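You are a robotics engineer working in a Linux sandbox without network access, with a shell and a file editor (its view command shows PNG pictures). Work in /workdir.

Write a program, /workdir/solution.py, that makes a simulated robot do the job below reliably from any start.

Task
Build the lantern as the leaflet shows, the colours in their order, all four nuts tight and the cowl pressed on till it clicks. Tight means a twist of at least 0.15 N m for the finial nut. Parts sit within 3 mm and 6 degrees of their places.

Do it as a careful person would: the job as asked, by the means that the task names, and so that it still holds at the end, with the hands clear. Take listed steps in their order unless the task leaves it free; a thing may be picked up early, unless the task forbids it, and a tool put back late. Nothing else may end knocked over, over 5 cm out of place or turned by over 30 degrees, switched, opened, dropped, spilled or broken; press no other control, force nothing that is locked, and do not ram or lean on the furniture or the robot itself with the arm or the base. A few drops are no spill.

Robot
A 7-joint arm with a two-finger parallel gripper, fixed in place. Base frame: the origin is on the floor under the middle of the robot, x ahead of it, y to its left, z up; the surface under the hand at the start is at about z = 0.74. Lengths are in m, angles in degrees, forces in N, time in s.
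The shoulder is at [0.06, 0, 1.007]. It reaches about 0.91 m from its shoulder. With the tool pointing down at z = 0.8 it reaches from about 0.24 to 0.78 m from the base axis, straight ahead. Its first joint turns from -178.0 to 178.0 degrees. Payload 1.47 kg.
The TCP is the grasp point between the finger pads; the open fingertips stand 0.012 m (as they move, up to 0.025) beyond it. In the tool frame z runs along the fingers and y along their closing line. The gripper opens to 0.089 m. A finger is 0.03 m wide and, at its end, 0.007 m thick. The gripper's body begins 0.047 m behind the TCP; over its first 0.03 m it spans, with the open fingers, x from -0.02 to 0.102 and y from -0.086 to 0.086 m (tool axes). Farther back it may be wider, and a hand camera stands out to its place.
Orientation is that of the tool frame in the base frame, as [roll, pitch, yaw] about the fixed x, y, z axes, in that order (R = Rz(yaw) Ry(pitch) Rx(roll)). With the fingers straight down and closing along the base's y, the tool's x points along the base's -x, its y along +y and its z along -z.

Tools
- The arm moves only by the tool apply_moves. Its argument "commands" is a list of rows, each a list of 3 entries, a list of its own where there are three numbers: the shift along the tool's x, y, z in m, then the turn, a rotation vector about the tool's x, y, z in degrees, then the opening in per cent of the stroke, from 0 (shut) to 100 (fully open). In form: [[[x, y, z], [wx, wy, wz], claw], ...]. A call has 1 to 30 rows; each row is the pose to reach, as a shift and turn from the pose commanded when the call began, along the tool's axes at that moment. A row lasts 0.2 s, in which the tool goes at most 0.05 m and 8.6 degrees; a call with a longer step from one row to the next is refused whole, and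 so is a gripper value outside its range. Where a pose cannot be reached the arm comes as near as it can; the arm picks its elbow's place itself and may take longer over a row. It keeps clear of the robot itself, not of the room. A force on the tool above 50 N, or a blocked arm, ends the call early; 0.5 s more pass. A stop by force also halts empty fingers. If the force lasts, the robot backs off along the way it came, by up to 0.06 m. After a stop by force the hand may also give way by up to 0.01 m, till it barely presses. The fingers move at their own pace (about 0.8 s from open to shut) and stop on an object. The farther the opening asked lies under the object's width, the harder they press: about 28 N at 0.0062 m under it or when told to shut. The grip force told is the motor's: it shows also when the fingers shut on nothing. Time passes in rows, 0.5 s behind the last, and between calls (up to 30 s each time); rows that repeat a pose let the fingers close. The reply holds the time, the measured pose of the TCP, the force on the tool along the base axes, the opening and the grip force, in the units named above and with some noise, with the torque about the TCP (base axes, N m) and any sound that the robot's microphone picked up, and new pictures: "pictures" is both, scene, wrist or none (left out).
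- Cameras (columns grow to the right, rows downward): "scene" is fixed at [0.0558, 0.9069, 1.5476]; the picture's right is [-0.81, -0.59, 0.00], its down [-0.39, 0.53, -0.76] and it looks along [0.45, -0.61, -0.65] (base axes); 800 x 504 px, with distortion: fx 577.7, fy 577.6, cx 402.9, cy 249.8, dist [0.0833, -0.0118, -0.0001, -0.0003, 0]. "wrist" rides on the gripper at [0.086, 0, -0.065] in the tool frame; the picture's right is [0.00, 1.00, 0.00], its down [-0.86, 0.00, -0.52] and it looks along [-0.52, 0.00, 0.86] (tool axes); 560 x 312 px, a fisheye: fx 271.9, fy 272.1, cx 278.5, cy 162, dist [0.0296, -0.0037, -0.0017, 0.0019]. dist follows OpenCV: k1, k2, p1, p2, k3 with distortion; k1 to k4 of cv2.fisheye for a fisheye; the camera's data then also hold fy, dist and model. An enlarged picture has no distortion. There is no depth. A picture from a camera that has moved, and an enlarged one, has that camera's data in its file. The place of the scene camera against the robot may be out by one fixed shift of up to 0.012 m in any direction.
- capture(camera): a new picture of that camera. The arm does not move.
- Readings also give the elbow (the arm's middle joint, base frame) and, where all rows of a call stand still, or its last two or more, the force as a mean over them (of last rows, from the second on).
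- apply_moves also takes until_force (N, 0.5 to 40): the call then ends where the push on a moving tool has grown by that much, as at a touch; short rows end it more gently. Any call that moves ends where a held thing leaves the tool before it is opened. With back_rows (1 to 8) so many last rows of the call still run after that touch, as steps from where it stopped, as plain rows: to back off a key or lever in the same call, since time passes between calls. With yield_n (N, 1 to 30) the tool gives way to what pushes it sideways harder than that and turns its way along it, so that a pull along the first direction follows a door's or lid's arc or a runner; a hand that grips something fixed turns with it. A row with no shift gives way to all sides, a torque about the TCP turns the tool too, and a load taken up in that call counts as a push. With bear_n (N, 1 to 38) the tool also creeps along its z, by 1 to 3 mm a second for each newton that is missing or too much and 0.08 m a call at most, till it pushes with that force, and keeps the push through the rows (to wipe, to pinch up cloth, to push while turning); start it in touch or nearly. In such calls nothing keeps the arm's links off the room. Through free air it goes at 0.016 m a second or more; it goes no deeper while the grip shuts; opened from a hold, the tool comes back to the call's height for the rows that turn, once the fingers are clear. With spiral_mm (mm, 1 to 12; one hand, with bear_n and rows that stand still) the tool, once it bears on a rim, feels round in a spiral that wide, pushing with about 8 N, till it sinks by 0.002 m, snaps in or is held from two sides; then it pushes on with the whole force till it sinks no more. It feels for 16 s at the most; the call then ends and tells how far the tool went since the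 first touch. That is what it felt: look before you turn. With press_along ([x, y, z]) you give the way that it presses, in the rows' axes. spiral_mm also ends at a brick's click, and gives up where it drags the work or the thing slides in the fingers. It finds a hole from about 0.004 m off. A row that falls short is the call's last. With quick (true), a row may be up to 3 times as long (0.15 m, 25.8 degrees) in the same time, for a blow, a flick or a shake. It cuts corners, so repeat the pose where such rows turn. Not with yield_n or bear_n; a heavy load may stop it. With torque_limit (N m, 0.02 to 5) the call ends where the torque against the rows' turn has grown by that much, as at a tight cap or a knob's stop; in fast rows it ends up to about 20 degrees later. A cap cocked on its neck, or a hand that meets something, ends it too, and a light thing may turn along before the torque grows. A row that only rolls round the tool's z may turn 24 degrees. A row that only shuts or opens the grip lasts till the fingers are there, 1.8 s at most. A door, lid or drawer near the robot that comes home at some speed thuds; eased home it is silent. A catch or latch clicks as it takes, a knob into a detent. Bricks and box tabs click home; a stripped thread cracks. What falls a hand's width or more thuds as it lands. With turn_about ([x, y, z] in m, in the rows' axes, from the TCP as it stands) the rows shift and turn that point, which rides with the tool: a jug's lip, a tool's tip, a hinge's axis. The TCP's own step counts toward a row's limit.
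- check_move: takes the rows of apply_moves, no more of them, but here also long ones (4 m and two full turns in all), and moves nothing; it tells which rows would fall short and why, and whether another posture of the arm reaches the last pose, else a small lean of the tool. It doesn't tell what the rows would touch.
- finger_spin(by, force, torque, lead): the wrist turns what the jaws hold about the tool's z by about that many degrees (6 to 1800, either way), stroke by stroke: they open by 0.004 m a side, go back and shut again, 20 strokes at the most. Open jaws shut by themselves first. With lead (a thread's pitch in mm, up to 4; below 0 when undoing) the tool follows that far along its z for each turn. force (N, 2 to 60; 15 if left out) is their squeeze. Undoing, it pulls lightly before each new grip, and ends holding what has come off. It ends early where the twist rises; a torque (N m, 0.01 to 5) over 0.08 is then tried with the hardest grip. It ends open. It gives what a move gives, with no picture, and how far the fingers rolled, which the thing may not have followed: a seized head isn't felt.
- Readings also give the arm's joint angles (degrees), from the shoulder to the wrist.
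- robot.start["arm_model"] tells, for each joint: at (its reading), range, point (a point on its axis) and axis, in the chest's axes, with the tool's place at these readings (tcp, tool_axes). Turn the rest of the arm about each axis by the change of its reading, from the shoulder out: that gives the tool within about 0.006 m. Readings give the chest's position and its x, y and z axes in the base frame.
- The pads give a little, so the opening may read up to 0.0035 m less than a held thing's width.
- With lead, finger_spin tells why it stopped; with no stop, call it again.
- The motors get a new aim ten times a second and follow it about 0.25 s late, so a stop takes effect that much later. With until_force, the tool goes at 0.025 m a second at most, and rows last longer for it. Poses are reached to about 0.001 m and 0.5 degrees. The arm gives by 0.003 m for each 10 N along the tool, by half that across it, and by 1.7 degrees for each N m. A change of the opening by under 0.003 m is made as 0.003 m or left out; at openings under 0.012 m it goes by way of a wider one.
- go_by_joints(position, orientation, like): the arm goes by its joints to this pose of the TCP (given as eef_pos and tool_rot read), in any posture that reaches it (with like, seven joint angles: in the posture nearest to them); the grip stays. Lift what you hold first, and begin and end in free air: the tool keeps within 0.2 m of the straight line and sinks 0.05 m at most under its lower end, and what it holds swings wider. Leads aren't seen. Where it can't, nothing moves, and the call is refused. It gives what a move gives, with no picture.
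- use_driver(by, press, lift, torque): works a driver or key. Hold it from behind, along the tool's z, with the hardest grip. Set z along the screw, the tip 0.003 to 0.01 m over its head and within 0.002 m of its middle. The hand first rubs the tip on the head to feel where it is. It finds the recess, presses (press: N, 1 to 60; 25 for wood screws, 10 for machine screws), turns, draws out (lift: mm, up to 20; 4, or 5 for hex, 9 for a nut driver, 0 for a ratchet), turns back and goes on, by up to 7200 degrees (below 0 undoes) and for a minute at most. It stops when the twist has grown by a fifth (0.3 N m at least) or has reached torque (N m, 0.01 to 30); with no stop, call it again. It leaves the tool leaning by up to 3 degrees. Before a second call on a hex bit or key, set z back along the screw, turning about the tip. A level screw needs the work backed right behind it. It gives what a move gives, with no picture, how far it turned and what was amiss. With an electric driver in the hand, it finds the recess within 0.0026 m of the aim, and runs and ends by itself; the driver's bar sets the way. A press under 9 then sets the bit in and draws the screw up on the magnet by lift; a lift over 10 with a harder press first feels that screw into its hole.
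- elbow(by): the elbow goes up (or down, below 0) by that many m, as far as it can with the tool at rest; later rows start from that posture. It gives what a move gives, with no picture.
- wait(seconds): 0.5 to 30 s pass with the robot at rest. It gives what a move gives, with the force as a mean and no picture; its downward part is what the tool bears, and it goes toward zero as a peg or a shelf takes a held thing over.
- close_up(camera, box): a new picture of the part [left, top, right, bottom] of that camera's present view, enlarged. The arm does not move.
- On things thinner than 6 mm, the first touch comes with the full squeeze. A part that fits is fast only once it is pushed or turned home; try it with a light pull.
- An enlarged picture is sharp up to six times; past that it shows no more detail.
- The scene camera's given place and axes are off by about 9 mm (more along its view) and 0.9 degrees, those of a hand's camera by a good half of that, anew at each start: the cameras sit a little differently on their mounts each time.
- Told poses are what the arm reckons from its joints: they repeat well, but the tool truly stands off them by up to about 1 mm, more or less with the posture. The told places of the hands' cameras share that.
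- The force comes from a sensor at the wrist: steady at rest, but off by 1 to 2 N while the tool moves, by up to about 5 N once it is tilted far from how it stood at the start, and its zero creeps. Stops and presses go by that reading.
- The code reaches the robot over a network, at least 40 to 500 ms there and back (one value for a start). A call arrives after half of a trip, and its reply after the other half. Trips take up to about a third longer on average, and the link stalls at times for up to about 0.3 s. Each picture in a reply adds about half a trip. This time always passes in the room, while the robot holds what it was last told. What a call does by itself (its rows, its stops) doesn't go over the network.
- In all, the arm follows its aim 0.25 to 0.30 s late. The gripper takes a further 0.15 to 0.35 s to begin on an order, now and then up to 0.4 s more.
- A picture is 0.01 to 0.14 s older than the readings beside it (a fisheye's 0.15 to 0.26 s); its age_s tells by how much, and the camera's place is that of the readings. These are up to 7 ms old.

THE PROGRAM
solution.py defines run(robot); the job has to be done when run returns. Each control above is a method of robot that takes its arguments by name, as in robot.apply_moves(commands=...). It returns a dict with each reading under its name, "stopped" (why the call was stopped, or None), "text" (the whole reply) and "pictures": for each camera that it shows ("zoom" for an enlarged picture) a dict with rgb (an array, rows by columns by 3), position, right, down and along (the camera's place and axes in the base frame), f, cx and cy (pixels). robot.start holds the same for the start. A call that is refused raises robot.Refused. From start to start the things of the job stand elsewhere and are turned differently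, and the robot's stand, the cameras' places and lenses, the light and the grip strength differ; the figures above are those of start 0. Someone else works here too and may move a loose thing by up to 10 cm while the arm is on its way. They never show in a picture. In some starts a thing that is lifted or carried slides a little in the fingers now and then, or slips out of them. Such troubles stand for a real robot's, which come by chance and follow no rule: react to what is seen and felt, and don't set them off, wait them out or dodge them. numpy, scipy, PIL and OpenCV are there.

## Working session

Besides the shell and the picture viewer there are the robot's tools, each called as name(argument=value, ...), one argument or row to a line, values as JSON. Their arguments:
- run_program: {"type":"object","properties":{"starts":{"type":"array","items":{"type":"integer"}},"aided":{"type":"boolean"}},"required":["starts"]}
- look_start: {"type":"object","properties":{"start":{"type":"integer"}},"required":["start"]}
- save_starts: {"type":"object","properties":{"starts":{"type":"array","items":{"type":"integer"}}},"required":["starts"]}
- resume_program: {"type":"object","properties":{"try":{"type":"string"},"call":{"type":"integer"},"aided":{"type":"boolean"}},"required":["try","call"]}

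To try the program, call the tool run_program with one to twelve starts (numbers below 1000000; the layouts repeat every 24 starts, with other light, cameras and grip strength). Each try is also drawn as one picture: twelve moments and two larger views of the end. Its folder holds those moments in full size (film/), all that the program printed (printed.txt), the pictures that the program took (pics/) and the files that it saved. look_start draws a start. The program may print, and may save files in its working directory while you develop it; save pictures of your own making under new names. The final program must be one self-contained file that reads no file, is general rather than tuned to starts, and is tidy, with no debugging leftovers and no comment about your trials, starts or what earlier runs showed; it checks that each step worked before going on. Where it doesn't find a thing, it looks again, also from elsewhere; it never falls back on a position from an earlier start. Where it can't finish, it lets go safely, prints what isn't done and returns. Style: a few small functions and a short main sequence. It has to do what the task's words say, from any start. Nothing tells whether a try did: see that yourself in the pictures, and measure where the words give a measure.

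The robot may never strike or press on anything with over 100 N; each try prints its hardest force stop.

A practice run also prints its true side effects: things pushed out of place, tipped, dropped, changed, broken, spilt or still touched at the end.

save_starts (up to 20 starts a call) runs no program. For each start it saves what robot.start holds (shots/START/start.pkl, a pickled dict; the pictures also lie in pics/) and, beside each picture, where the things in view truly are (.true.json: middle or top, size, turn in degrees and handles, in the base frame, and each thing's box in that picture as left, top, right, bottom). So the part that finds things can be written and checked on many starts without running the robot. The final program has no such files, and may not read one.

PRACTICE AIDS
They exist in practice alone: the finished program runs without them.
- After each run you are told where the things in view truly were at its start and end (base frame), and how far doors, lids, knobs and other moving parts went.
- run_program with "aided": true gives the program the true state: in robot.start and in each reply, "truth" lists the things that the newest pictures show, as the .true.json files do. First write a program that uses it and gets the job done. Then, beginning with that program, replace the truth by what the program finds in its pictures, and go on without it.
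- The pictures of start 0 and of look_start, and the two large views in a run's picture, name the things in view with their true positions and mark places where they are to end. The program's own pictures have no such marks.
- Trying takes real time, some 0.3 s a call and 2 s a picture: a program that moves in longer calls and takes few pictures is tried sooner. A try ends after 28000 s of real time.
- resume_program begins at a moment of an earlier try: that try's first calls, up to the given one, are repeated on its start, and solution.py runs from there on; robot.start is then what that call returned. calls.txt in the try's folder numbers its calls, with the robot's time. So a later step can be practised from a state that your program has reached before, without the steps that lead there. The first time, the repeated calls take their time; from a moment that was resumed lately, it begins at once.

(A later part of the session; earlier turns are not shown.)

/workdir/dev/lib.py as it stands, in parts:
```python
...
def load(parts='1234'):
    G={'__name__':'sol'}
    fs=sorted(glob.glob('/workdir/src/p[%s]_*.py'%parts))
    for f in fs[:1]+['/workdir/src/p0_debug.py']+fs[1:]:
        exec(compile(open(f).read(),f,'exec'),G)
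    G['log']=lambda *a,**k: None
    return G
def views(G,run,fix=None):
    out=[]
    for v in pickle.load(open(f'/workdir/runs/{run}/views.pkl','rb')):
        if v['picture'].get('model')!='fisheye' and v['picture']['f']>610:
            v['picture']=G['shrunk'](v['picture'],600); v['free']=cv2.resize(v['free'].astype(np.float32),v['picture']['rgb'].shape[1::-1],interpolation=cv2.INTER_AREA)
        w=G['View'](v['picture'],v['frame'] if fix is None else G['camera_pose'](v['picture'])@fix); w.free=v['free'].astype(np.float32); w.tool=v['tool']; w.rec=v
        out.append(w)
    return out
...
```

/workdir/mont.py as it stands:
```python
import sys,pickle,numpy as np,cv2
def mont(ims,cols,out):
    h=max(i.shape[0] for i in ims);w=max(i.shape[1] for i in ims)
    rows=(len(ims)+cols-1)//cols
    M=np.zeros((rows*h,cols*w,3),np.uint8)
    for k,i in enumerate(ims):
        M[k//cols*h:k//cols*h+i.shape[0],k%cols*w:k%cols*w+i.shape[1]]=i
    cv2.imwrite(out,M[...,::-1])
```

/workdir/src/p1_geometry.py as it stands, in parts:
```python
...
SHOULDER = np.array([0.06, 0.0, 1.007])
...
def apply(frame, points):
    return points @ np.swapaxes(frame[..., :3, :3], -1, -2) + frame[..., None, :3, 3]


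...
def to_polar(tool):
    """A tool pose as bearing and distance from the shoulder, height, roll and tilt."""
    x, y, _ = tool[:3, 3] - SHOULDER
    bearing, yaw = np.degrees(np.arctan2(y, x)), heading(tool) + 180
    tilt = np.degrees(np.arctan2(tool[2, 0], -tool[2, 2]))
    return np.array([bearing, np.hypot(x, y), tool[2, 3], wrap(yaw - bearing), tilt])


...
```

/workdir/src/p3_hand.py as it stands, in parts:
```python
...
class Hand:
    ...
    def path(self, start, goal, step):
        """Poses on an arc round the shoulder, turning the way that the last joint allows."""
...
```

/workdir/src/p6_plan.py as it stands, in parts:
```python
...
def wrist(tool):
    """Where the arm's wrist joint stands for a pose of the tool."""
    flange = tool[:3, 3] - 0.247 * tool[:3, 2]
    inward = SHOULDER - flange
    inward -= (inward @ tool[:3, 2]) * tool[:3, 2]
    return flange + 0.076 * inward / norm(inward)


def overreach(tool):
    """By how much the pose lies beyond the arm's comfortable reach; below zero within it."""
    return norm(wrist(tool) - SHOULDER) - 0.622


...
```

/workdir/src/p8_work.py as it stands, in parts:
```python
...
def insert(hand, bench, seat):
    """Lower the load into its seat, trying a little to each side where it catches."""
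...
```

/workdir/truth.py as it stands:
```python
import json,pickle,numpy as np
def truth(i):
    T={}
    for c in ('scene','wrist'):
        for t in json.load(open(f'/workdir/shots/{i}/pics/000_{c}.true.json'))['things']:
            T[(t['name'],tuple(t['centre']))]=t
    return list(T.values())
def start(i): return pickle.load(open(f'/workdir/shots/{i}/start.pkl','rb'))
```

```bash
cd /workdir && cat src/p8_work.py src/p9_main.py dev/e15.py dev/sum.py
```

```text
# ---------------------------------------------------------------- taking and fitting parts

def travel(hand, goal):
    """Go up, across and down to the goal; where the hand has to lie flat, with the elbow raised."""
    height = TABLE + 0.19 + (norm(hand.load.held[:3, 3]) if hand.load else 0.03)
    way_down = climb(goal, height)[::-1] + [goal]
    if to_polar(goal)[4] < 52:
        hand.glide(*climb(hand.aim, height), *way_down)
    else:
        hand.glide(*climb(hand.aim, height), way_down[0])
        hand.call("elbow", by=0.3)
        hand.glide(*way_down)


def look_at(hand, kind, frame, margin):
    corners = apply(frame, np.vstack([corners for _, _, corners in kind.shape]))
    return hand.look((corners[:, None] + block(margin, margin, -margin, margin / 2)).reshape(-1, 3))


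def freedom(kind, frame):
    """How far a loose part's pose may be out, along and about the axes of its spot."""
    if kind is POST and lean(frame) > 20:
        return np.array([9, 9, 8, 0, 8, 8])
    turn = 45 if kind is POST else 10 if kind.period else 22 * (abs(frame[2, 2]) < 0.98)
    return np.array([9, 9, 1, 0, 0, turn])


def recognise(views, kind, guess):
    """How strongly the pictures speak for a part near the guess, their least support, and its pose."""
    spread, spot = freedom(kind, guess), kind.spot(guess, TABLE)
    seen, support = locate(views[:1], kind.shape, guess, (12, 12, 0, 0, 0, spread[5]), spread, spot)
    supports = [support] + [locate([view], kind.shape, seen, (0,) * 6, spread / 2, spot)[1] for view in views[1:]]
    if len(views) > 1:
        seen = locate(views, kind.shape, seen, (0,) * 6, spread, spot)[0]
    weight = sum(share * len(edge_points(view, kind.shape, seen)[0]) ** 0.5 for view, share in zip(views, supports))
    log("    lean %.0f heading %.0f weight %.1f" % (lean(seen), heading(seen), weight), np.round(supports, 2), level=2)  #dbg
    return weight, max(supports), seen if lean(seen) > 20 else at_height(seen, guess[2, 3])


def inspect(hand, bench, kind, frame):
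    """Look at a loose part from above, and also from the side if it may have fallen over.
    Returns its pose and the first picture."""
    spot = kind.spot(frame, bench.top)
    bearing, distance = to_polar(spot)[:2]
    top = apply(frame, np.array([[0, 0, kind.band[0] * MM]]))[0] if lean(frame) < 20 else spot[:3, 3]
    stations, guesses, views = [(bearing, np.clip((distance - 0.35) * 150, 0, 30))], [frame], []
    if kind in PANES:
        stations = [(bearing + wrap(heading(frame) + 90 - bearing, 180), 45 * (distance > 0.6))]
    elif kind in bench.upset and not kind.period:
        guesses = [like @ kind.resting(angle) for angle in kind.leans
                   for like in likenesses(spot, 45 if angle % 180 else 360)]
    if len(guesses) > 1 or lean(frame) > 20:
        stations.append((bearing + np.copysign(80, wrap(bearing - to_polar(bench.base)[0])), -8))
    for yaw, tilt in stations:
        with suppress(OutOfReach):
            travel(hand, within_reach(viewpoint(top, max(0.22, 1.05 - top[2]), yaw, tilt)))
        views.append(look_at(hand, kind, frame, 20 + 10 * (len(stations) > 1)))
    _, support, seen = max((recognise(views, kind, guess) for guess in guesses), key=lambda fit: fit[0])
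    note(hand, "inspect", views[0], kind, seen, support)  #dbg
    if support < 0.25:
        bench.doubts.append(spot[:3, 3])
        raise Setback(f"the {kind.name} is not where it was seen")
    return seen, views[0]


def take(hand, bench, kind, frame, seat):
    """Grip a loose part and lift it free."""
    hand.straighten()
    frame, first_view = inspect(hand, bench, kind, frame)
    price, yaw, tilt, frame = best_grasp(kind, frame, seat, bench.obstacles())
    log("  grasp price %.1f roll %.0f tilt %.0f lean %.0f" % (price, wrap(yaw - to_polar(frame)[0]), tilt, lean(frame)))  #dbg
    if price >= HOPELESS:
        raise Setback(f"the hand cannot get at the {kind.name}")
    yaw -= heading(frame)
    hand.opening = (kind.width + 14) * MM
    travel(hand, grasp(kind, frame, heading(frame) + yaw, tilt) @ pose((0, 0, -0.025 - kind.slack)))
    view, spot = look_at(hand, kind, frame, 10), kind.spot(frame, bench.top)
    spread = np.minimum(freedom(kind, frame), (2, 2, 0.7, 0, 2, 2))
    seen, support = locate([view], kind.shape, frame, (0,) * 6, spread, spot)
    note(hand, "near", view, kind, seen, support)  #dbg
    if support < 0.25:
        raise Setback(f"the {kind.name} has been moved")
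    frame = at_height(locate([first_view, view], kind.shape, frame, (0,) * 6, spread, spot)[0], frame[2, 3])
    if not hand.feel(grasp(kind, frame, heading(frame) + yaw, tilt), 5):
        raise Setback(f"the fingers met something at the {kind.name}")
    hand.set_opening(0, pause=2)
    log("  closed", hand.width, hand.reply["finger_force"], hand.reply["wrist_force"], level=2)  #dbg
    if abs(hand.width / MM - kind.width + 0.5) > 2:
        raise Setback(f"the {kind.name} was not gripped")
    held = centred(inv(hand.pose) @ frame)
    hand.load = Load(kind, held if kind is ROOF else squared(held), frame)
    hand.glide(raised(hand.aim, kind.lift * MM), step=0.012)


def centred(held):
    """The pose of a gripped part once the pads have pushed it to their middle."""
    return pose((0, -held[1, 3], 0)) @ held


def squared(held):
    """The pose of a gripped part once the pads have laid it flat against themselves."""
    turn = Rotation.align_vectors([[0, np.sign(held[1, 1]), 0]], [held[:3, 1]])[0]
    return centred(pose(turn=turn.as_rotvec(degrees=True)) @ held)


def check_grip(hand):
    if hand.width < hand.load.kind.width * MM / 2:
        raise Setback(f"the {hand.load.kind.name} has slipped out")


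def check_slide(hand):
    """See how far the part has slid down in the fingers, and allow for it."""
    load = hand.load
    kind, guess = load.kind, hand.pose @ load.held
    view, pivot = look_at(hand, kind, guess, 15), pose(hand.pose[:3, 3], (0, 0, heading(hand.pose)))
    shape = [(style, ANY, corners) for style, _, corners in kind.shape]
    turn = 8 * (kind is ROOF)
    frame, support = locate([view], shape, raised(guess, -kind.slack / 2), (0, 0, kind.slack / MM / 2 + 3, 0, 0, turn),
                            (0.7, 0.3, 5, 0.3, 0.7, turn), pivot)
    note(hand, "hold", view, kind, frame, support)  #dbg
    log("    held change", (six(inv(guess) @ frame) * ([1000] * 3 + [1] * 3)).round(1), hand.width)  #dbg
    if support > 0.22:
        load.held = inv(hand.pose) @ (frame if kind is ROOF else at_height(guess, frame[2, 3]))


def bring_over(hand, frame, entry):
    """Carry the load to just above where it will first touch."""
    load = hand.load
    travel(hand, raised(frame, entry + load.kind.slack + 0.003) @ inv(load.held))
    check_grip(hand)


def load_above(hand, frame):
    return (hand.pose @ hand.load.held)[2, 3] - frame[2, 3]


def lower(hand, frame, force):
    """Lower the load till it bears; returns how far it stays above the frame."""
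    hand.feel(raised(hand.aim, -load_above(hand, frame) - 0.012), force)
    log("  down", force, (six(inv(frame) @ hand.pose @ hand.load.held) * ([1000] * 3 + [1] * 3)).round(1), hand.reply["wrist_force"], hand.reply["torque"], hand.reply.get("heard") or "")  #dbg
    check_grip(hand)
    return load_above(hand, frame)


def let_go(hand, kind):
    hand.load = None
    hand.set_opening((kind.width + 12) * MM)
    hand.glide(hand.aim @ pose((0, 0, -0.015 - kind.slack)), step=0.015)


def set_down(hand, bench, frame):
    """Put the load down, but keep the hand off the table."""
    kind = hand.load.kind
    tool = above_table(raised(frame, -0.005) @ inv(hand.load.held), kind.width * MM, bench.top)
    travel(hand, raised(tool, kind.lift * MM + kind.slack + 0.008))
    check_grip(hand)
    hand.feel(tool, 4)
    log("  set down", (six(inv(frame) @ hand.pose @ hand.load.held) * ([1000] * 3 + [1] * 3)).round(1), hand.reply["wrist_force"], hand.reply["joint angles"])  #dbg
    let_go(hand, kind)


def insert(hand, bench, seat):
    """Lower the load into its seat, trying a little to each side where it catches."""
    kind = hand.load.kind
    price, seat = best_seating(kind, seat, hand.load.held, bench.obstacles())
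    log("  seat price %.1f" % price, to_polar(seat @ inv(hand.load.held)).round(2))  #dbg
    bring_over(hand, seat, kind.travel * MM)
    allowed, height = kind.slack if kind in PANES else (kind.proud + 2) * MM, hand.aim[2, 3]
    for offset in np.vstack([np.zeros((2, 3)), ring(0.9, 0, count=4), ring(1.8, 0, count=6)]):
        hand.glide(at_height(pose(offset) @ seat @ inv(hand.load.held), height))
        if lower(hand, seat, 6) < allowed or lower(hand, seat, 12) < allowed:
            return seat
        hand.glide(at_height(hand.aim, height), step=0.012)
        if kind not in PANES:
            check_slide(hand)
    raise Setback(f"the {kind.name} does not go into its seat")


def press(hand, kind, seat, force):
    """Press on a part's top with shut fingers; returns how far it stands above its seat."""
    top = raised(seat, kind.height + finger_reach(0))[:3, 3]
    tool = tool_pose(top, heading(hand.aim) + 180)
    hand.glide(at_height(hand.aim, max(hand.aim[2, 3], top[2] + kind.slack + 0.01)))
    hand.set_opening(0)
    hand.glide(at_height(tool, hand.aim[2, 3]))
    over = hand.aim
    hand.feel(raised(tool, -0.005 - force * 0.0004), force, step=0.003)
    above = hand.pose[2, 3] - top[2]
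    log("  pressed %.1f" % (above / MM), hand.reply["wrist_force"], hand.reply.get("heard") or "")  #dbg
    hand.glide(over)
    return above


def screw_down(hand, seat):
    """Spin the held nut down its rod till it is tight."""
    hand.load, turned = None, 0
    for by in (360, 900, 720, 540, 540, 540):
        reply = hand.call("finger_spin", by=by, force=15, torque=0.18, lead=1.0)
        log("  spin", reply.get("fingers rolled"), reply.get("strokes"), reply["stopped"], reply.get("heard") or "", "t %.0f" % reply["t"])  #dbg
        hand.opening, turned = hand.width, turned + reply["fingers rolled"]
        if "twist" in (reply["stopped"] or ""):
            break
        if reply["stopped"]:
            raise Setback("the nut could not be turned: " + reply["stopped"])
        hand.glide(grasp(NUT, raised(seat, max(NUT.proud - turned / 360, 0.5) * MM), heading(hand.aim) + 180, 0))
    else:
        raise Setback("the nut does not tighten")
    reply = hand.call("finger_spin", by=40, force=60, torque=0.24)
    log("  spin", reply.get("fingers rolled"), reply.get("strokes"), reply["stopped"], reply.get("heard") or "", "t %.0f" % reply["t"])  #dbg
# ---------------------------------------------------------------- the job

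def fetch(hand, bench, kind, seat):
    """Take a loose part in a grip that can seat it; on the way it may be righted and taken anew."""
    frame = bench.pop(kind)
    for _ in range(5):
        take(hand, bench, kind, frame, seat)
        load, obstacles = hand.load, bench.obstacles()
        askew = lean(load.origin) > 20 or kind is NUT and abs(to_polar(hand.pose)[4]) > 2
        if kind in PANES or not askew and best_seating(kind, seat, load.held, obstacles)[0] < 60:
            return
        price, frame = best_parking(load, bench.free_spots(), obstacles)
        log("  park %.1f lean %.0f" % (price, lean(frame)), to_polar(frame @ inv(load.held)).round(2))  #dbg
        set_down(hand, bench, frame if price < HOPELESS else load.origin)
    raise Setback(f"the {kind.name} could not be taken in a fitting grip")


def fit(hand, bench, kind, seat):
    """Take a loose part and put it home."""
    fetch(hand, bench, kind, seat)
    seat = insert(hand, bench, seat)
    doubtful = load_above(hand, seat) > 0.002
    if kind is NUT:
        screw_down(hand, seat)
    let_go(hand, kind)
    if doubtful or kind.proud:
        if abs(press(hand, kind, seat, 32 if kind is COWL else 10)) > 0.0025:
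            raise Setback(f"the {kind.name} is not home")
    bench.fitted.append((kind, seat))


def recover(hand, bench):
    """After a setback: put back what is held, and open the fingers."""
    load = hand.load
    if load and hand.width > load.kind.width * MM / 2:
        hand.head_for(*climb(hand.aim, TABLE + 0.25))
        hand.straighten()
        set_down(hand, bench, load.origin)
    hand.load = None
    hand.set_opening(max(hand.opening, hand.width + 0.012))


def run(robot):
    robot = Spy(robot)  #dbg
    try:
        hand = Hand(robot)
        bench = Bench(hand)
        for kind, seat in STEPS:
            log(kind.name.upper())  #dbg
            for attempt in range(5):
                try:
                    if attempt or bench.base is None:
                        recover(hand, bench)
                        bench.survey()
                        if attempt: log_truth(hand, kind)  #dbg
                    fit(hand, bench, kind, bench.base @ seat)
                    break
                except Setback as trouble:
                    bench.upset.add(kind)
                    log("SETBACK", trouble, hand.width, hand.reply.get("heard"), "t %.0f" % hand.reply["t"], (hand.pose[:3, 3] * 1000).round(), hand.load and ((hand.pose @ hand.load.held - hand.load.origin)[:3, 3] * 1000).round())  #dbg
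            else:
                log("GAVE UP")
                break
        hand.head_for(*climb(hand.aim, HIGH))
        hand.look(); log_truth(hand, None)  #dbg
    except Exception:
        log(traceback.format_exc())
    dump()

def drop(hand, bench, kind, angle, height):
    """Take a part and let it fall on a bare spot, leaning by the angle."""
    frame = bench.pop(kind)
    hand.straighten()
    frame, v = inspect(hand, bench, kind, frame)
    O = bench.obstacles()
    _, like = cheapest([(awkwardness(grasp(kind, l, heading(l), -25), 0.05, (kind.width+14)*MM, O), l) for l in likenesses(frame, kind.period)])
    tool = grasp(kind, like, heading(like), -25)
    hand.opening = (kind.width + 14) * MM
    travel(hand, tool @ pose((0,0,-0.04))); hand.feel(tool, 5); hand.set_opening(0, pause=2)
    hand.load = Load(kind, squared(inv(hand.pose) @ like), like)
    hand.glide(raised(hand.aim, kind.lift*MM), step=0.012)
    def price(f): return awkwardness(above_table(f @ inv(hand.load.held), kind.width*MM, bench.top), 0.05, (kind.width+12)*MM, O)
    p, f = cheapest([(k+price(l @ kind.resting(-angle)), l @ kind.resting(-angle)) for k, spot in enumerate(bench.free_spots()) for l in likenesses(spot, 0)])
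    log("  drop", p, to_polar(f @ inv(hand.load.held)).round(2))
    set_down(hand, bench, raised(f, height))
    bench.upset.add(kind)
    return f

def run(robot):
    robot = Spy(robot)
    try:
        hand = Hand(robot); bench = Bench(hand); bench.survey()
        for kind, angle, height in PLAN:
            log(kind.name.upper(), angle, height)
            try:
                f = drop(hand, bench, kind, angle, height)
                for attempt in range(3):
                    try:
                        bench.survey(); log_truth(hand, kind)
                        k = min([k for k,(o,_) in enumerate(bench.loose) if o is kind], key=lambda k: norm(bench.loose[k][1][:2,3]-f[:2,3]))
                        frame = bench.loose.pop(k)[1]
                        if kind is POST and lean(frame) > 20:
                            frame, v = inspect(hand, bench, kind, frame)
                            for z in (0, 0.105):
                                p = apply(frame, np.array([[0,0,z]]))[0]
                                travel(hand, viewpoint(p, 0.18, to_polar(frame)[0], 23.6)); hand.look(p + block(18,18,0,10))
                        seat = bench.base @ [s for o, s in STEPS if o is kind][0]
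                        for _ in range(5):
                            take(hand, bench, kind, frame, seat)
                            load = hand.load
                            if lean(load.origin) < 20:
                                set_down(hand, bench, load.origin); log("  RIGHTED"); break
                            price, frame = best_parking(load, bench.free_spots(), bench.obstacles())
                            log("  park %.1f lean %.0f" % (price, lean(frame)), to_polar(frame @ inv(load.held)).round(2))
                            set_down(hand, bench, frame if price < HOPELESS else load.origin)
                        bench.loose.append((kind, frame))
                        break
                    except Setback as t:
                        log("SETBACK", t); hand.load=None; hand.set_opening(hand.width+0.012)
            except Setback as t:
                log("SETBACK", t); hand.load=None; hand.set_opening(hand.width+0.012)
    except Exception:
        log(traceback.format_exc())
    dump()
PLAN = [(POST,90,0),(NUT,90,0.01),(NUT,90,0.0),(CANDLE,90,0),(SOCKET,90,0),(COWL,90,0)]
import sys,glob,re
for d in sorted(glob.glob('/workdir/runs/%s_*'%sys.argv[1]),key=lambda d:int(d.split('start')[1])):
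    if len(sys.argv)>2 and d.split('start')[1] not in sys.argv[2].split(','): continue
    print('=====',d.split('/')[-1]); cur=''; out=[]; spins=[]; press=[]; tb=False
    for l in open(d+'/log1.txt').read().splitlines():
        if re.match(r'^[A-Z ]+$',l) and l!='GAVE UP': cur=l.lower(); continue
        if l.startswith('Traceback'): tb=True
        if tb: out.append(l[:160]); continue
        l=re.sub(r' +',' ',l).replace('; the commanded pose is now the measured one','')
        if l.startswith(' spin'): spins.append(l.split()[1].replace('.0','')+('!' if 'rose' in l else '' if 'None' in l else '?'+l))
        elif l.startswith(' pressed'): press.append(cur[0]+l.split()[1]+('*' if 'snap' in l else ''))
        elif l.startswith(' down'):
            z=float(l.split('[')[1].split()[2]); 
            if z>{'nut':7.6,'cowl':3.2}.get(cur,2) : out.append(cur+':'+l.split('] [')[0][:40])
        elif l.startswith(' held change'):
            z=float(l.split('[')[1].split()[2])
            if abs(z)>1.5 and cur!='candle': out.append(cur+': held %.1f (%s)'%(z,sup))
        elif ' sup ' in l:
            sup=l.split(' sup ')[1].split()[0]
            if float(sup)<0.4 and not l.startswith(' hold'): out.append(cur+':'+l[:110])
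        elif l.startswith(('SETBACK','GAVE',' TRUTH [(',' NOTE')): out.append(cur+': '+l[:260])
    print('\n'.join(out)); print('spins',' '.join(spins),'| press',' '.join(press))
```

```bash
cd /workdir && cat runs/033_start5/log1.txt | cut -c1-260 | head -120
```

```text
calibrated [ 2.17 -0.89  0.4  -0.03 -0.08  0.    2.1  -2.48 -0.5  -0.27 -0.19  0.13] 0.69 [ 0.5508  0.2995  0.7404 -0.0288 -0.0807  0.0028]
POST 90 0
  inspect #16 [37] [655.2  75.2 765.4] sup 0.67 t 70 err [ 0.2  0.2 -0.1] tilt 0/0 dyaw -0.7
  drop 6.954211501011556 [-22.39   0.5    0.75  67.39  65.  ]
  set down [18.2 -0.1 -0.6  0.   0.1 -0. ] [-0.4, 0.1, -0.5] [-26.2, 38.4, -21.0, 119.1, 86.6, 78.1, -154.6]
  TRUTH [('corner post', [0.648, 0.135, 0.818], 0), ('corner post', [0.558, -0.154, 0.75], 90), ('corner post', [0.662, 0.016, 0.818], 0), ('corner post', [0.669, -0.044, 0.818], 0)]
  inspect #25 [71] [ 521.4 -191.9  749.4] sup 0.88 t 153 err [ 0.5 -0.8 -0.8] tilt 90/90 dyaw -0.0
  inspect #29 [81] [ 521.2 -191.8  750.1] sup 0.86 t 179 err [ 0.3 -0.7  0. ] tilt 90/90 dyaw -0.0
  grasp price 8.6 roll 68 tilt -25 lean 90
SETBACK the arm fell short
  TRUTH [('corner post', [0.648, 0.135, 0.818], 0), ('corner post', [0.558, -0.154, 0.75], 90), ('corner post', [0.662, 0.016, 0.818], 0), ('corner post', [0.669, -0.044, 0.818], 0)]
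  inspect #39 [106] [ 521.3 -192.1  750. ] sup 0.85 t 233 err [ 0.4 -0.9 -0.2] tilt 90/90 dyaw -0.0
  inspect #43 [116] [ 521.2 -191.9  749.7] sup 0.89 t 258 err [ 0.4 -0.8 -0.7] tilt 90/90 dyaw 0.0
  grasp price 10.1 roll 68 tilt -25 lean 90
SETBACK the arm fell short
  TRUTH [('corner post', [0.649, 0.135, 0.818], 0), ('corner post', [0.558, -0.154, 0.75], 90), ('corner post', [0.662, 0.016, 0.818], 0), ('corner post', [0.669, -0.044, 0.818], 0)]
  inspect #53 [141] [ 521.2 -192.1  750.1] sup 0.89 t 313 err [ 0.3 -1.  -0.1] tilt 90/90 dyaw 0.0
  inspect #57 [151] [ 521.3 -192.   749.6] sup 0.89 t 339 err [ 0.4 -0.9 -0.5] tilt 90/90 dyaw -0.0
  grasp price 30.4 roll 68 tilt 0 lean 90
  near #59 [154] [ 521.  -191.8  749.7] sup 0.77 t 348 err [ 0.2 -0.6 -0. ] tilt 90/90 dyaw -0.0
  park 30.0 lean 90 [-17.4    0.52   0.77   2.4   -0.34]
  set down [ 0.6  0.1  0.4 -0.2 -0.2  0.1] [-0.7, 0.4, 0.9] [-25.0, 27.4, 7.8, 116.4, -5.9, 36.6, 1.5]
  inspect #60 [165] [ 506.8 -141.7  749.4] sup 0.88 t 382 err [ 0.4 -0.5 -0.6] tilt 90/90 dyaw -43.3
  grasp price 2.5 roll 2 tilt -25 lean 90
  near #62 [167] [ 506.1 -141.6  749.3] sup 0.69 t 388 err [-0.2 -0.5 -0.3] tilt 90/90 dyaw -43.4
  park 6.9 lean 0 [-19.37   0.51   0.8   64.37  64.37]
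  set down [ 0.  -0.3  0.3  0.1 -0.1  0.3] [-0.4, -0.3, 0.9] [-54.2, 31.6, 14.0, 121.4, 75.4, 60.2, -147.8]
  inspect #63 [180] [ 555.9 -156.6  740.4] sup 0.75 t 428 err [-0.1 -0.6 -0.1] tilt 180/0 dyaw -1.1
  grasp price 0.5 roll -28 tilt 0 lean 0
  near #64 [182] [ 556.2 -156.2  740. ] sup 0.74 t 433 err [ 0.2 -0.2 -0.5] tilt 180/0 dyaw -0.8
  set down [ 0.2 -0.1 -0.2 -0.2 -0.1 -0.1] [0.3, 0.1, 0.5] [-30.8, 19.4, 14.3, 115.2, -6.7, 46.2, 31.7]
  RIGHTED
NUT 90 0.01
  inspect #65 [191] [ 370.1 -150.3  740.4] sup 0.76 t 459 err [ 1.1 -0.3  0.9] tilt 0/0
  drop 6.933768831863504 [-37.36   0.51   0.75  67.36  64.8 ]
SETBACK the nut has slipped out
NUT 90 0.0
  inspect #66 [203] [367.2 291.  740.4] sup 0.44 t 497 err [-0.8 -2.   0.9] tilt 0/0
  drop 6.964900974790116 [-37.45   0.51   0.76  67.45  65.1 ]
  set down [11.   0.1 -0.8 -0.3  0.   0.1] [-0.1, -0.1, 0.1] [-46.1, 38.5, -15.3, 117.2, 85.1, 75.2, -153.5]
  TRUTH [('finial nut', [0.493, -0.312, 0.753], 90), ('finial nut', [0.437, -0.135, 0.749], 0), ('finial nut', [0.569, 0.136, 0.749], 0), ('finial nut', [0.432, 0.266, 0.749], 0)]
  inspect #75 [240] [ 501.5 -307.5  752.2] sup 0.76 t 582 err [ 0.2 -0.2 -0.8] tilt 90/90
  grasp price 3.8 roll -116 tilt -25 lean 90
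  near #77 [242] [ 501.2 -307.6  752.7] sup 0.55 t 588 err [-0.1 -0.2 -0.3] tilt 90/90
  park 7.0 lean 0 [-42.77   0.51   0.75  72.77  64.9 ]
  set down [ 0.3 -0.6 12.8 -0.  -0.1 -0.1] [0.2, -0.1, 0.0] [87.1, -44.1, -149.5, 115.2, 57.2, 54.7, -144.7]
  inspect #78 [258] [ 448.5 -336.5  740.4] sup 0.97 t 634 err [ 0.5 -0.5  0.9] tilt 0/0
  grasp price 0.0 roll -4 tilt 0 lean 0
  near #80 [260] [ 448.5 -336.3  740.5] sup 0.69 t 641 err [ 0.5 -0.3  1. ] tilt 0/0
  set down [ 0.1 -0.3 -0.1  0.   0.  -0.1] [0.3, 0.0, 0.4] [-51.3, 26.5, 10.5, 118.2, -7.9, 35.9, 9.7]
  RIGHTED
CANDLE 90 0
  inspect #81 [269] [ 685.6 -122.9  740.4] sup 0.94 t 664 err [0.6 0.1 0.4] tilt 0/0
  drop 7.127154026763449 [-18.56   0.66   0.76  78.56  65.1 ]
  set down [ 6.9  0.2 -0.9 -0.2 -0.2  0. ] [0.2, -0.2, 0.3] [-48.3, 66.8, 19.9, 67.6, 50.2, 69.7, -126.2]
  TRUTH [('votive candle', [0.704, -0.195, 0.759], 90)]
  inspect #90 [306] [ 695.8 -210.9  759. ] sup 0.84 t 749 err [ 5.3  7.5 -0. ] tilt 90/90
  grasp price 11.9 roll 78 tilt -25 lean 90
  NOTE out of reach, approached as far as the arm can: row 10 (row 10: the arm is stretched; short by 0.001 m and 3.0 degrees)|joints allow a turn about the tool's z of: [140.0, -210.0]|chest position: [0.00 [-16.7, 61.5, -23.1, 24.0, 26.7, 107.0, 29.8]
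SETBACK the arm does not get there
  TRUTH [('votive candle', [0.704, -0.195, 0.759], 90)]
  inspect #100 [330] [ 695.7 -211.   759. ] sup 0.87 t 799 err [ 5.3  7.4 -0. ] tilt 90/90
  grasp price 11.8 roll 78 tilt -25 lean 90
  NOTE out of reach, approached as far as the arm can: row 10 (row 10: the arm is stretched; short by 0.002 m and 4.0 degrees)|joints allow a turn about the tool's z of: [140.0, -210.0]|chest position: [0.00 [-17.2, 62.3, -22.8, 22.2, 26.6, 107.8, 30.7]
SETBACK the arm does not get there
  TRUTH [('votive candle', [0.704, -0.195, 0.759], 90)]
  inspect #110 [354] [ 695.9 -210.8  758.6] sup 0.92 t 848 err [ 5.5  7.5 -0.4] tilt 90/90
  grasp price 11.8 roll 78 tilt -25 lean 90
  NOTE out of reach, approached as far as the arm can: row 10 (row 10: the arm is stretched; short by 0.003 m and 7.0 degrees)|joints allow a turn about the tool's z of: [140.0, -210.0]|chest position: [0.00 [-17.5, 63.1, -25.2, 20.9, 29.1, 108.0, 33.0]
SETBACK the arm does not get there
SOCKET 90 0
  inspect #112 [358] [446.1 179.3 740.4] sup 0.59 t 861 err [ 1.1 -0.7  0.4] tilt 0/0
  drop 6.966898329288671 [ 24.06   0.37   0.76 -69.06  64.9 ]
  set down [ 2.2 -0.7 -0.5 -0.  -0.1  0.4] [0.2, 0.1, 0.0] [37.2, 26.5, 18.4, 140.6, -77.5, 75.6, 166.5]
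  TRUTH [('candle socket', [0.413, 0.134, 0.763], 90)]
  inspect #121 [391] [406.7 141.1 762.9] sup 0.63 t 936 err [ 0.7  0.  -0.1] tilt 90/90
  grasp price 2.9 roll -67 tilt -25 lean 90
  near #123 [393] [407.5 140.3 763.3] sup 0.34 t 942 err [ 1.6 -0.7  0.3] tilt 90/90
  park 7.0 lean 0 [ 22.39   0.37   0.76 -67.39  65.2 ]
  set down [ 0.4 -0.3  9.5  0.1  0.1 -0.1] [0.3, 0.2, 0.4] [11.7, 33.4, 42.1, 140.7, -85.9, 87.6, 168.3]
  inspect #124 [408] [412.8 130.6 740.4] sup 0.45 t 983 err [ 0.8 -0.4  0.4] tilt 180/0
  grasp price 0.0 roll -5 tilt 0 lean 0
  near #126 [410] [413.  130.9 740.7] sup 0.43 t 990 err [ 1.  -0.1  0.7] tilt 180/0
  set down [ 0.2 -0.4  0.3 -0.2 -0.   0. ] [0.7, 0.0, 0.4] [18.7, 6.0, 1.5, 148.4, -0.7, 25.6, 5.9]
  RIGHTED
COWL 90 0
  inspect #127 [419] [558.7  42.4 740.4] sup 0.59 t 1014 err [ 0.7 -0.6  0.9] tilt 0/0
  drop 7.046363308147717 [ 1.08  0.46  0.76 73.92 65.  ]
  set down [ 4.4  0.5 -0.  -0.3 -0.   0. ] [0.4, -0.1, 0.2] [-8.0, 35.9, -17.7, 122.5, 78.0, 79.0, -158.2]
  TRUTH [('chimney cowl', [0.522, 0.024, 0.761], 90)]
  inspect #136 [452] [526.9  36.7 761.5] sup 0.80 t 1091 err [ 1.3 -0.3  0.5] tilt 90/90
  grasp price 3.7 roll -110 tilt -25 lean 90
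  near #138 [454] [526.2  36.1 762.1] sup 0.71 t 1097 err [ 0.7 -0.9  1.1] tilt 90/90
  park 7.0 lean 0 [ 1.39  0.46  0.75 73.61 64.9 ]
  set down [-0.3 -0.3 11.3  0.  -0.2 -0. ] [0.3, 0.1, 0.3] [125.6, -39.7, -147.8, 124.2, 57.0, 54.9, -149.2]
  inspect #139 [470] [517.   22.3 740.4] sup 0.73 t 1144 err [-0.  -0.7  0.9] tilt 0/0
  grasp price 0.0 roll -3 tilt 0 lean 0
  near #141 [472] [517.8  22.7 741.2] sup 0.81 t 1152 err [ 0.8 -0.3  1.7] tilt 0/0
  set down [ 0.   0.2  0.  -0.  -0.1 -0.2] [0.7, 0.1, 0.6] [-2.9, 18.3, 5.6, 131.1, -3.4, 30.8, 5.5]
  RIGHTED
```

```bash
cd /workdir && grep -n -B8 -A2 "fell short" runs/033_start5/log2.txt | cut -c1-260 | head -80; cat dev/fk.py dev/lib.py
```

```text
134-    move [ 549.5 -221.8  952.6] [0.0, 0.0, 0.3] 0.032  
135-    miss [-0.39  0.46 -0.65 -0.21  0.   -0.05]
136-    lean 90 heading 45 weight 15.7 [0.85 0.86]
137-  inspect #29 [81] [ 521.2 -191.8  750.1] sup 0.86 t 179 err [ 0.3 -0.7  0. ] tilt 90/90 dyaw -0.0
138-  grasp price 8.6 roll 68 tilt -25 lean 90
139-    move [ 577.7 -141.2  959.4] [0.4, 0.4, 0.1] 0.0352  
140-    move [ 587.8 -133.1  840.6] [-7.1, -0.9, 26.8] 0.0352  
141-    miss [ -3.05   5.59 -17.95  -1.96   5.81  -0.31]
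142:SETBACK the arm fell short
143-    move [ 603.9 -118.8 1080.9] [0.2, 0.2, 0.3] 0.0473  
144-    miss [26.56  1.64 10.97  1.82 -5.88  0.63]
--
195-    move [ 548.6 -221.5  951.5] [0.1, 0.2, 0.5] 0.0473  
196-    miss [-0.61  1.31  0.5  -0.07 -0.2   0.23]
197-    lean 90 heading 45 weight 15.9 [0.85 0.89]
198-  inspect #43 [116] [ 521.2 -191.9  749.7] sup 0.89 t 258 err [ 0.4 -0.8 -0.7] tilt 90/90 dyaw 0.0
199-  grasp price 10.1 roll 68 tilt -25 lean 90
200-    move [ 578.  -141.4  959.5] [0.0, 0.1, 0.2] 0.034  
201-    move [ 587.9 -132.5  840. ] [-6.5, -1.1, 27.3] 0.034  
202-    miss [ -2.71   5.15 -18.5   -1.69   6.     0.1 ]
203:SETBACK the arm fell short
204-    move [ 604.6 -118.2 1080.6] [0.0, 0.2, 0.4] 0.046  
205-    miss [27.03  1.91 11.21  1.86 -5.89  0.24]
import numpy as np, pickle
from scipy.spatial.transform import Rotation as R
M=pickle.load(open('/workdir/shots/21/start.pkl','rb'))['arm_model']
def fk(q):
    P=np.array(M['point']+[M['tcp']],float); A=np.array(M['axis'],float)
    for i in range(7):
        r=R.from_rotvec(A[i]/np.linalg.norm(A[i])*(q[i]-M['at'][i]),degrees=True)
        P[i+1:]=r.apply(P[i+1:]-P[i])+P[i]; 
        if i<6: A[i+1:]=r.apply(A[i+1:])
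    return P+(0,0,1.007),A
if __name__=='__main__':
    np.set_printoptions(suppress=True,precision=3)
    for q in ([58.6, 57.5, 33.8, 90.4, -89.4, 94.1, 144.4],[45.2, -69.1, -118.9, 119.0, 12.3, 34.2, -115.7],[-71.6, 39.7, -7.4, 113.1, 78.3, 73.1, -151.3],[-26.2, 79.6, 57.7, 78.0, 7.4, 54.1, -108.1],[-6.3, 61.4, 23.1, 76.4, 49.0, 66.5, -127.3],[-53.1, 68.1, -12.2, 59.3, 50.9, 109.0, -147.4],[-22.2, 70.1, 45.5, 76.4, 24.0, 60.8, -116.5]):
        P,A=fk(q); print('elbow',P[3],'wrist',P[5],'j5',A[4],'tcp',P[7])
import glob,pickle,sys,numpy as np,cv2
sys.path.insert(0,'/workdir')
from mont import mont
from truth import truth,start
def load(parts='1234'):
    G={'__name__':'sol'}
    fs=sorted(glob.glob('/workdir/src/p[%s]_*.py'%parts))
    for f in fs[:1]+['/workdir/src/p0_debug.py']+fs[1:]:
        exec(compile(open(f).read(),f,'exec'),G)
    G['log']=lambda *a,**k: None
    return G
def views(G,run,fix=None):
    out=[]
    for v in pickle.load(open(f'/workdir/runs/{run}/views.pkl','rb')):
        if v['picture'].get('model')!='fisheye' and v['picture']['f']>610:
            v['picture']=G['shrunk'](v['picture'],600); v['free']=cv2.resize(v['free'].astype(np.float32),v['picture']['rgb'].shape[1::-1],interpolation=cv2.INTER_AREA)
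        w=G['View'](v['picture'],v['frame'] if fix is None else G['camera_pose'](v['picture'])@fix); w.free=v['free'].astype(np.float32); w.tool=v['tool']; w.rec=v
        out.append(w)
    return out
def overlay(G,view,shape,frame,scale=1.0,gamma=0.6,crop=None):
    im=(255*(view.rgb/255.)**gamma).astype(np.uint8)
    P,N,C=G['edge_points'](view,shape,frame); S=view.pixels(G['apply'](frame,P)); off,found=G['nearest_edges'](view,S,N,C,2)
    seen=view.sees(S); o=np.zeros(2)
    if crop:
        lo=np.maximum(S.min(0)-crop,0).astype(int); hi=(S.max(0)+crop).astype(int); im=im[lo[1]:hi[1],lo[0]:hi[0]]; o=lo
        scale=scale/max(im.shape[:2]) if scale>10 else scale
    im=cv2.resize(im,None,fx=scale,fy=scale,interpolation=cv2.INTER_AREA if scale<1 else cv2.INTER_CUBIC)
    for s,f,d,v in zip(S,found,off,seen):
        if not np.isfinite(s).all() or abs(s).max()>5000: continue
        c=(0,255,0) if f and abs(d)<1.5 else (255,0,0) if v else (0,0,255)
        cv2.circle(im,tuple(np.round(((s-o+.5)*scale-.5)*16).astype(int)),14,c,-1,cv2.LINE_AA,4)
    return im
```

```bash
cd /workdir && grep -h "out of reach" runs/033_start*/log1.txt | sed 's/.*\[\([-0-9., ]*\)\]$/\1/' ; grep -n -B6 "out of reach" runs/033_start5/log2.txt | cut -c1-200 | head -12; grep -n -B6 "out of reach" runs/033_start3/log2.txt | cut -c1-220 | head -30; cat > dev/t1.py <<'E'
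import sys; sys.path.insert(0,'/workdir/dev')
from lib import *; from fk import *
G=load('123456'); globals().update({k:v for k,v in G.items() if k[0]!='_' and k not in('load','M')})
print(M.keys())
def toolpose(q):
    P=np.array(M['point']+[M['tcp']],float); A=np.array(M['axis'],float); T=np.array(M['tool_axes'],float).T
    for i in range(7):
        r=R.from_rotvec(A[i]/np.linalg.norm(A[i])*(q[i]-M['at'][i]),degrees=True)
        P[i+1:]=r.apply(P[i+1:]-P[i])+P[i]; T=r.as_matrix()@T
        if i<6: A[i+1:]=r.apply(A[i+1:])
    F=np.eye(4); F[:3,:3]=T; F[:3,3]=P[7]+(0,0,1.007); return F,P+(0,0,1.007)
for q in ([-16.7, 61.5, -23.1, 24.0, 26.7, 107.0, 29.8],[-17.5, 63.1, -25.2, 20.9, 29.1, 108.0, 33.0]):
    F,P=toolpose(q); print(to_polar(F).round(3), P[5], wrist(F), norm(P[5]-SHOULDER), overreach(F)+0.622)
E
python dev/t1.py
```

```text
-8.1, 65.5, -31.2, 21.9, 45.6, 98.2, 82.1
-16.7, 61.5, -23.1, 24.0, 26.7, 107.0, 29.8
-17.2, 62.3, -22.8, 22.2, 26.6, 107.8, 30.7
-17.5, 63.1, -25.2, 20.9, 29.1, 108.0, 33.0
65-    move [655.3  72.3 866.7] [0.2, 0.2, 0.3] 0.0335  
66-    move [655.4  72.5 911.2] [-0.1, 0.2, -0.5] 0.02  
67-    miss [ 0.54 -0.13 -0.04 -0.15  0.   -0.1 ]
68-  drop 6.954211501011556 [-22.39   0.5    0.75  67.39  65.  ]
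69-    move [ 522.4 -190.5 1032.7] [-0.3, 0.1, -0.6] 0.02  
70-    miss [ 1.06  0.44 -0.25  0.   -0.1   0.  ]
71:    [43] elbow {'by': 0.3} t: 91.6 | eef_pos: [0.5225, -0.1905, 1.0328] | tool_rot: [180.0, -64.9, 45.0] | wrist_force: [-0.4, 0.1, -0.6] | torque: [-0.05, 0.03, -0.04] | width: 0.02 | finger_force
--
287-  closed 0.02 28.0 [0.2, -0.1, 0.7]
288-    move [ 563.7 -157.6  814.7] [0.3, -0.2, -0.4] 0.02  
289-    miss [ 0.14  0.23  0.21  0.14 -0.   -0.12]
290-  park 6.9 lean 0 [-19.37   0.51   0.8   64.37  64.37]
63-    move [620.8 -73.1 911.4] [-0.5, 0.1, -0.9] 0.0199  
64-    miss [-0.05 -0.04  0.33 -0.12 -0.    0.17]
65-  drop 7.09870579405472 [ 62.38   0.57   0.75 -77.38  65.  ]
66-    move [ 383.1  464.8 1030.1] [-0.3, 0.6, -0.5] 0.0199  
67-    move [ 323.4  501.  1030.9] [-0.6, 0.4, -0.8] 0.0199  
68-    miss [ 0.78 -0.    0.88 -0.16 -0.2   0.17]
69:    [43] elbow {'by': 0.3} t: 77.8 | eef_pos: [0.3235, 0.5008, 1.0305] | tool_rot: [-179.7, -64.8, -15.4] | wrist_force: [-0.7, 0.6, -0.5] | torque: [-0.02, 0.01, -0.06] | width: 0.0199 | finger_force: 27.9 | joint an
--
138-    move [360.3 489.6 815.4] [-0.3, 0.6, -0.6] 0.0199  
139-    miss [ 0.22 -0.02 -0.05 -0.12  0.2  -0.04]
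140-  park 7.0 lean 0 [ 59.65   0.57   0.8  -74.65  64.7 ]
141-    move [353.9 491.9 992.4] [0.2, 0.8, -0.5] 0.0199  
142-    move [349.1 494.6 992.8] [-0.8, 0.4, -0.8] 0.0199  
143-    miss [-0.11 -0.47 -0.26  0.04 -0.2   0.17]
144:    [87] elbow {'by': 0.3} t: 168.9 | eef_pos: [0.3491, 0.4944, 0.9929] | tool_rot: [-179.6, -64.5, -15.3] | wrist_force: [-0.9, 0.4, -0.8] | torque: [-0.02, -0.06, -0.03] | width: 0.0199 | finger_force: 27.6 | joint
--
182-    move [329.9  61.4 781.6] [-0.2, -0.1, -1.0] 0.0244  
183-    miss [ 0.4   0.09 -0.72  0.04 -0.    0.09]
184-  drop 7.026260288586411 [-57.54   0.54   0.76  72.54  65.  ]
185-    move [ 432.8 -251.5  961. ] [-0.2, 0.6, -0.6] 0.0244  
186-    move [ 348.3 -452.5  960.8] [-0.2, 0.7, -0.3] 0.0244  
187-    miss [-0.09 -0.1   0.52  0.12  0.    0.08]
188:    [113] elbow {'by': 0.3} t: 238.6 | eef_pos: [0.349, -0.4535, 0.9617] | tool_rot: [-180.0, -65.1, 15.2] | wrist_force: [-0.2, 0.7, -0.4] | torque: [-0.05, 0.03, -0.11] | width: 0.0244 | finger_force: 27.9 | joint 
--
312-    move [ 291.8 -487.8  780.3] [0.5, 0.9, -0.2] 0.0252  
313-    miss [ 0.59 -0.02  0.56 -0.01 -0.2   0.19]
314-  park 7.0 lean 0 [-54.08   0.56   0.75  69.08  64.8 ]
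315-    move [ 356.1 -465.1  952.3] [-0.4, 0.8, -0.4] 0.0252  
316-    move [ 387.6 -452.2  951.9] [-0.2, 1.0, -0.5] 0.0252  
317-    miss [ 0.22  0.46  0.07 -0.03  0.   -0.13]
dict_keys(['at', 'range', 'point', 'axis', 'slides', 'tcp', 'tool_axes'])
[-18.786   0.646   0.958 -35.682 -12.528] [ 0.63378484 -0.22175381  1.21330207] [ 0.63078878 -0.22898966  1.21259452] 0.6488176518330872 0.6484637258366268
[-19.185   0.648   0.96  -38.66  -12.081] [ 0.63170826 -0.22597146  1.2142773 ] [ 0.62878502 -0.23292536  1.21359304] 0.6487505773140118 0.6484221663721346
```

```bash
cd /workdir && cat > dev/t2.py <<'E'
import sys; sys.path.insert(0,'/workdir/dev')
from lib import *
ims=[]
for run,ks in (('033_start3',(27,28)),('033_start5',(27,28))):
    V=pickle.load(open(f'/workdir/runs/{run}/views.pkl','rb'))
    for k in ks:
        im=V[k]['picture']['rgb']; print(run,k,im.shape,V[k]['picture']['f'])
        im=(255*(im/255.)**0.5).astype(np.uint8)
        ims.append(cv2.resize(im,(480,480),interpolation=cv2.INTER_CUBIC))
cv2.imwrite('v/m1.png',np.vstack([np.hstack(ims[:2]),np.hstack(ims[2:])])[...,::-1])
E
python dev/t2.py
```

```text
033_start3 27 (189, 189, 3) 601.4925000000001
033_start3 28 (186, 186, 3) 599.0528571428571
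033_start5 27 (170, 170, 3) 599.7357142857143
033_start5 28 (170, 170, 3) 598.7642857142857
```

View /workdir/v/m1.png

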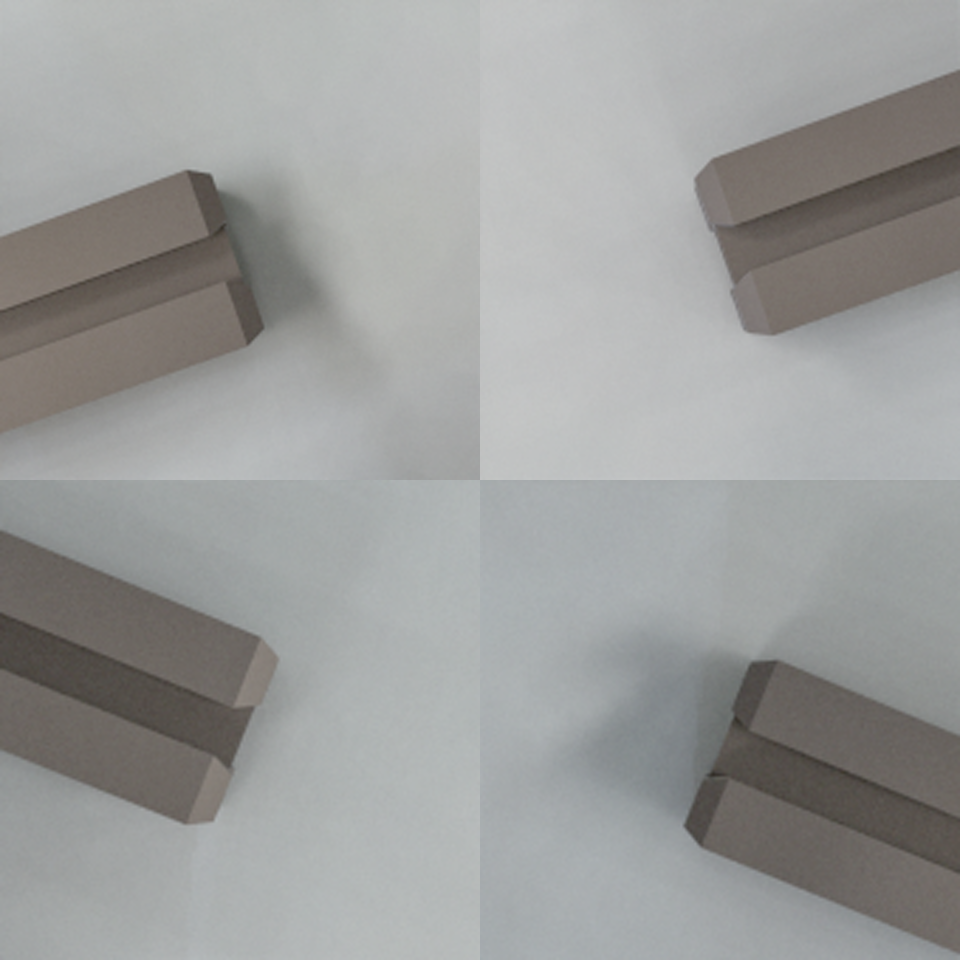

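```bash
cd /workdir && grep -n -B14 "inspect #124" runs/033_start5/log2.txt | grep -E "lean|inspect" | cut -c1-160; grep -B22 "inspect #121" runs/033_start5/log2.txt | grep -E "lean|inspect" | cut -c1-160; cat > dev/t3.py <<'E'
import sys; sys.path.insert(0,'/workdir/dev')
from lib import *
ims=[]
V=pickle.load(open('/workdir/runs/033_start5/views.pkl','rb'))
for k in (121,122,124,125,112,113):
    im=V[k]['picture']['rgb']; print(k,im.shape,V[k]['picture']['f'])
    im=(255*(im/255.)**0.8).astype(np.uint8)
    ims.append(cv2.resize(im,(400,400),interpolation=cv2.INTER_CUBIC))
cv2.imwrite('v/m1.png',np.vstack([np.hstack(ims[:3]),np.hstack(ims[3:])])[...,::-1])
E
python dev/t3.py
```

```text
768-    lean 0 heading -45 weight 8.8 [0.45 0.42]
769-    lean 90 heading -42 weight 3.2 [0.15 0.21]
770-    lean 90 heading -12 weight 3.0 [0.15 0.14]
771-    lean 90 heading 58 weight 2.4 [0.17 0.09]
772-    lean 90 heading 89 weight 2.1 [0.13 0.18]
773-    lean 90 heading 137 weight 2.2 [0.24 0.09]
774-    lean 90 heading -169 weight 1.5 [0.16 0.07]
775-    lean 90 heading -146 weight 2.1 [0.16 0.15]
776-    lean 90 heading -94 weight 2.3 [0.17 0.11]
777-    lean 180 heading -45 weight 7.4 [0.64 0.58]
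778:  inspect #124 [408] [412.8 130.6 740.4] sup 0.45 t 983 err [ 0.8 -0.4  0.4] tilt 180/0
  find cowl 0.80 [0.561 0.044 0.   ] lean 0
  find candle 0.70 [ 0.701 -0.184  0.   ] lean 0
  find roof 0.83 [0.473 0.696 0.   ] lean 0
  find nut 0.85 [0.433 0.268 0.   ] lean 0
  find nut 0.77 [ 0.437 -0.136  0.   ] lean 0
  find nut 0.77 [0.569 0.136 0.   ] lean 0
  find nut 0.57 [ 0.449 -0.328  0.   ] lean 0
    lean 0 heading -0 weight 1.3 [0.06 0.07]
    lean 90 heading -14 weight 2.4 [0.15 0.08]
    lean 90 heading 47 weight 2.1 [0.1  0.15]
    lean 90 heading 116 weight 2.4 [0.13 0.23]
    lean 90 heading 135 weight 7.5 [0.35 0.77]
    lean 90 heading 138 weight 2.7 [0.2 0.2]
    lean 90 heading -132 weight 1.6 [0.22 0.02]
    lean 90 heading -54 weight 2.7 [0.11 0.19]
    lean 90 heading -45 weight 9.3 [0.63 0.48]
    lean 180 heading 0 weight 2.0 [0.17 0.16]
  inspect #121 [391] [406.7 141.1 762.9] sup 0.63 t 936 err [ 0.7  0.  -0.1] tilt 90/90
121 (275, 275, 3) 600.6785714285714
122 (288, 288, 3) 599.76
124 (275, 275, 3) 600.0892857142857
125 (288, 288, 3) 599.76
112 (215, 215, 3) 599.6964285714286
113 (312, 560, 3) 271.9
```

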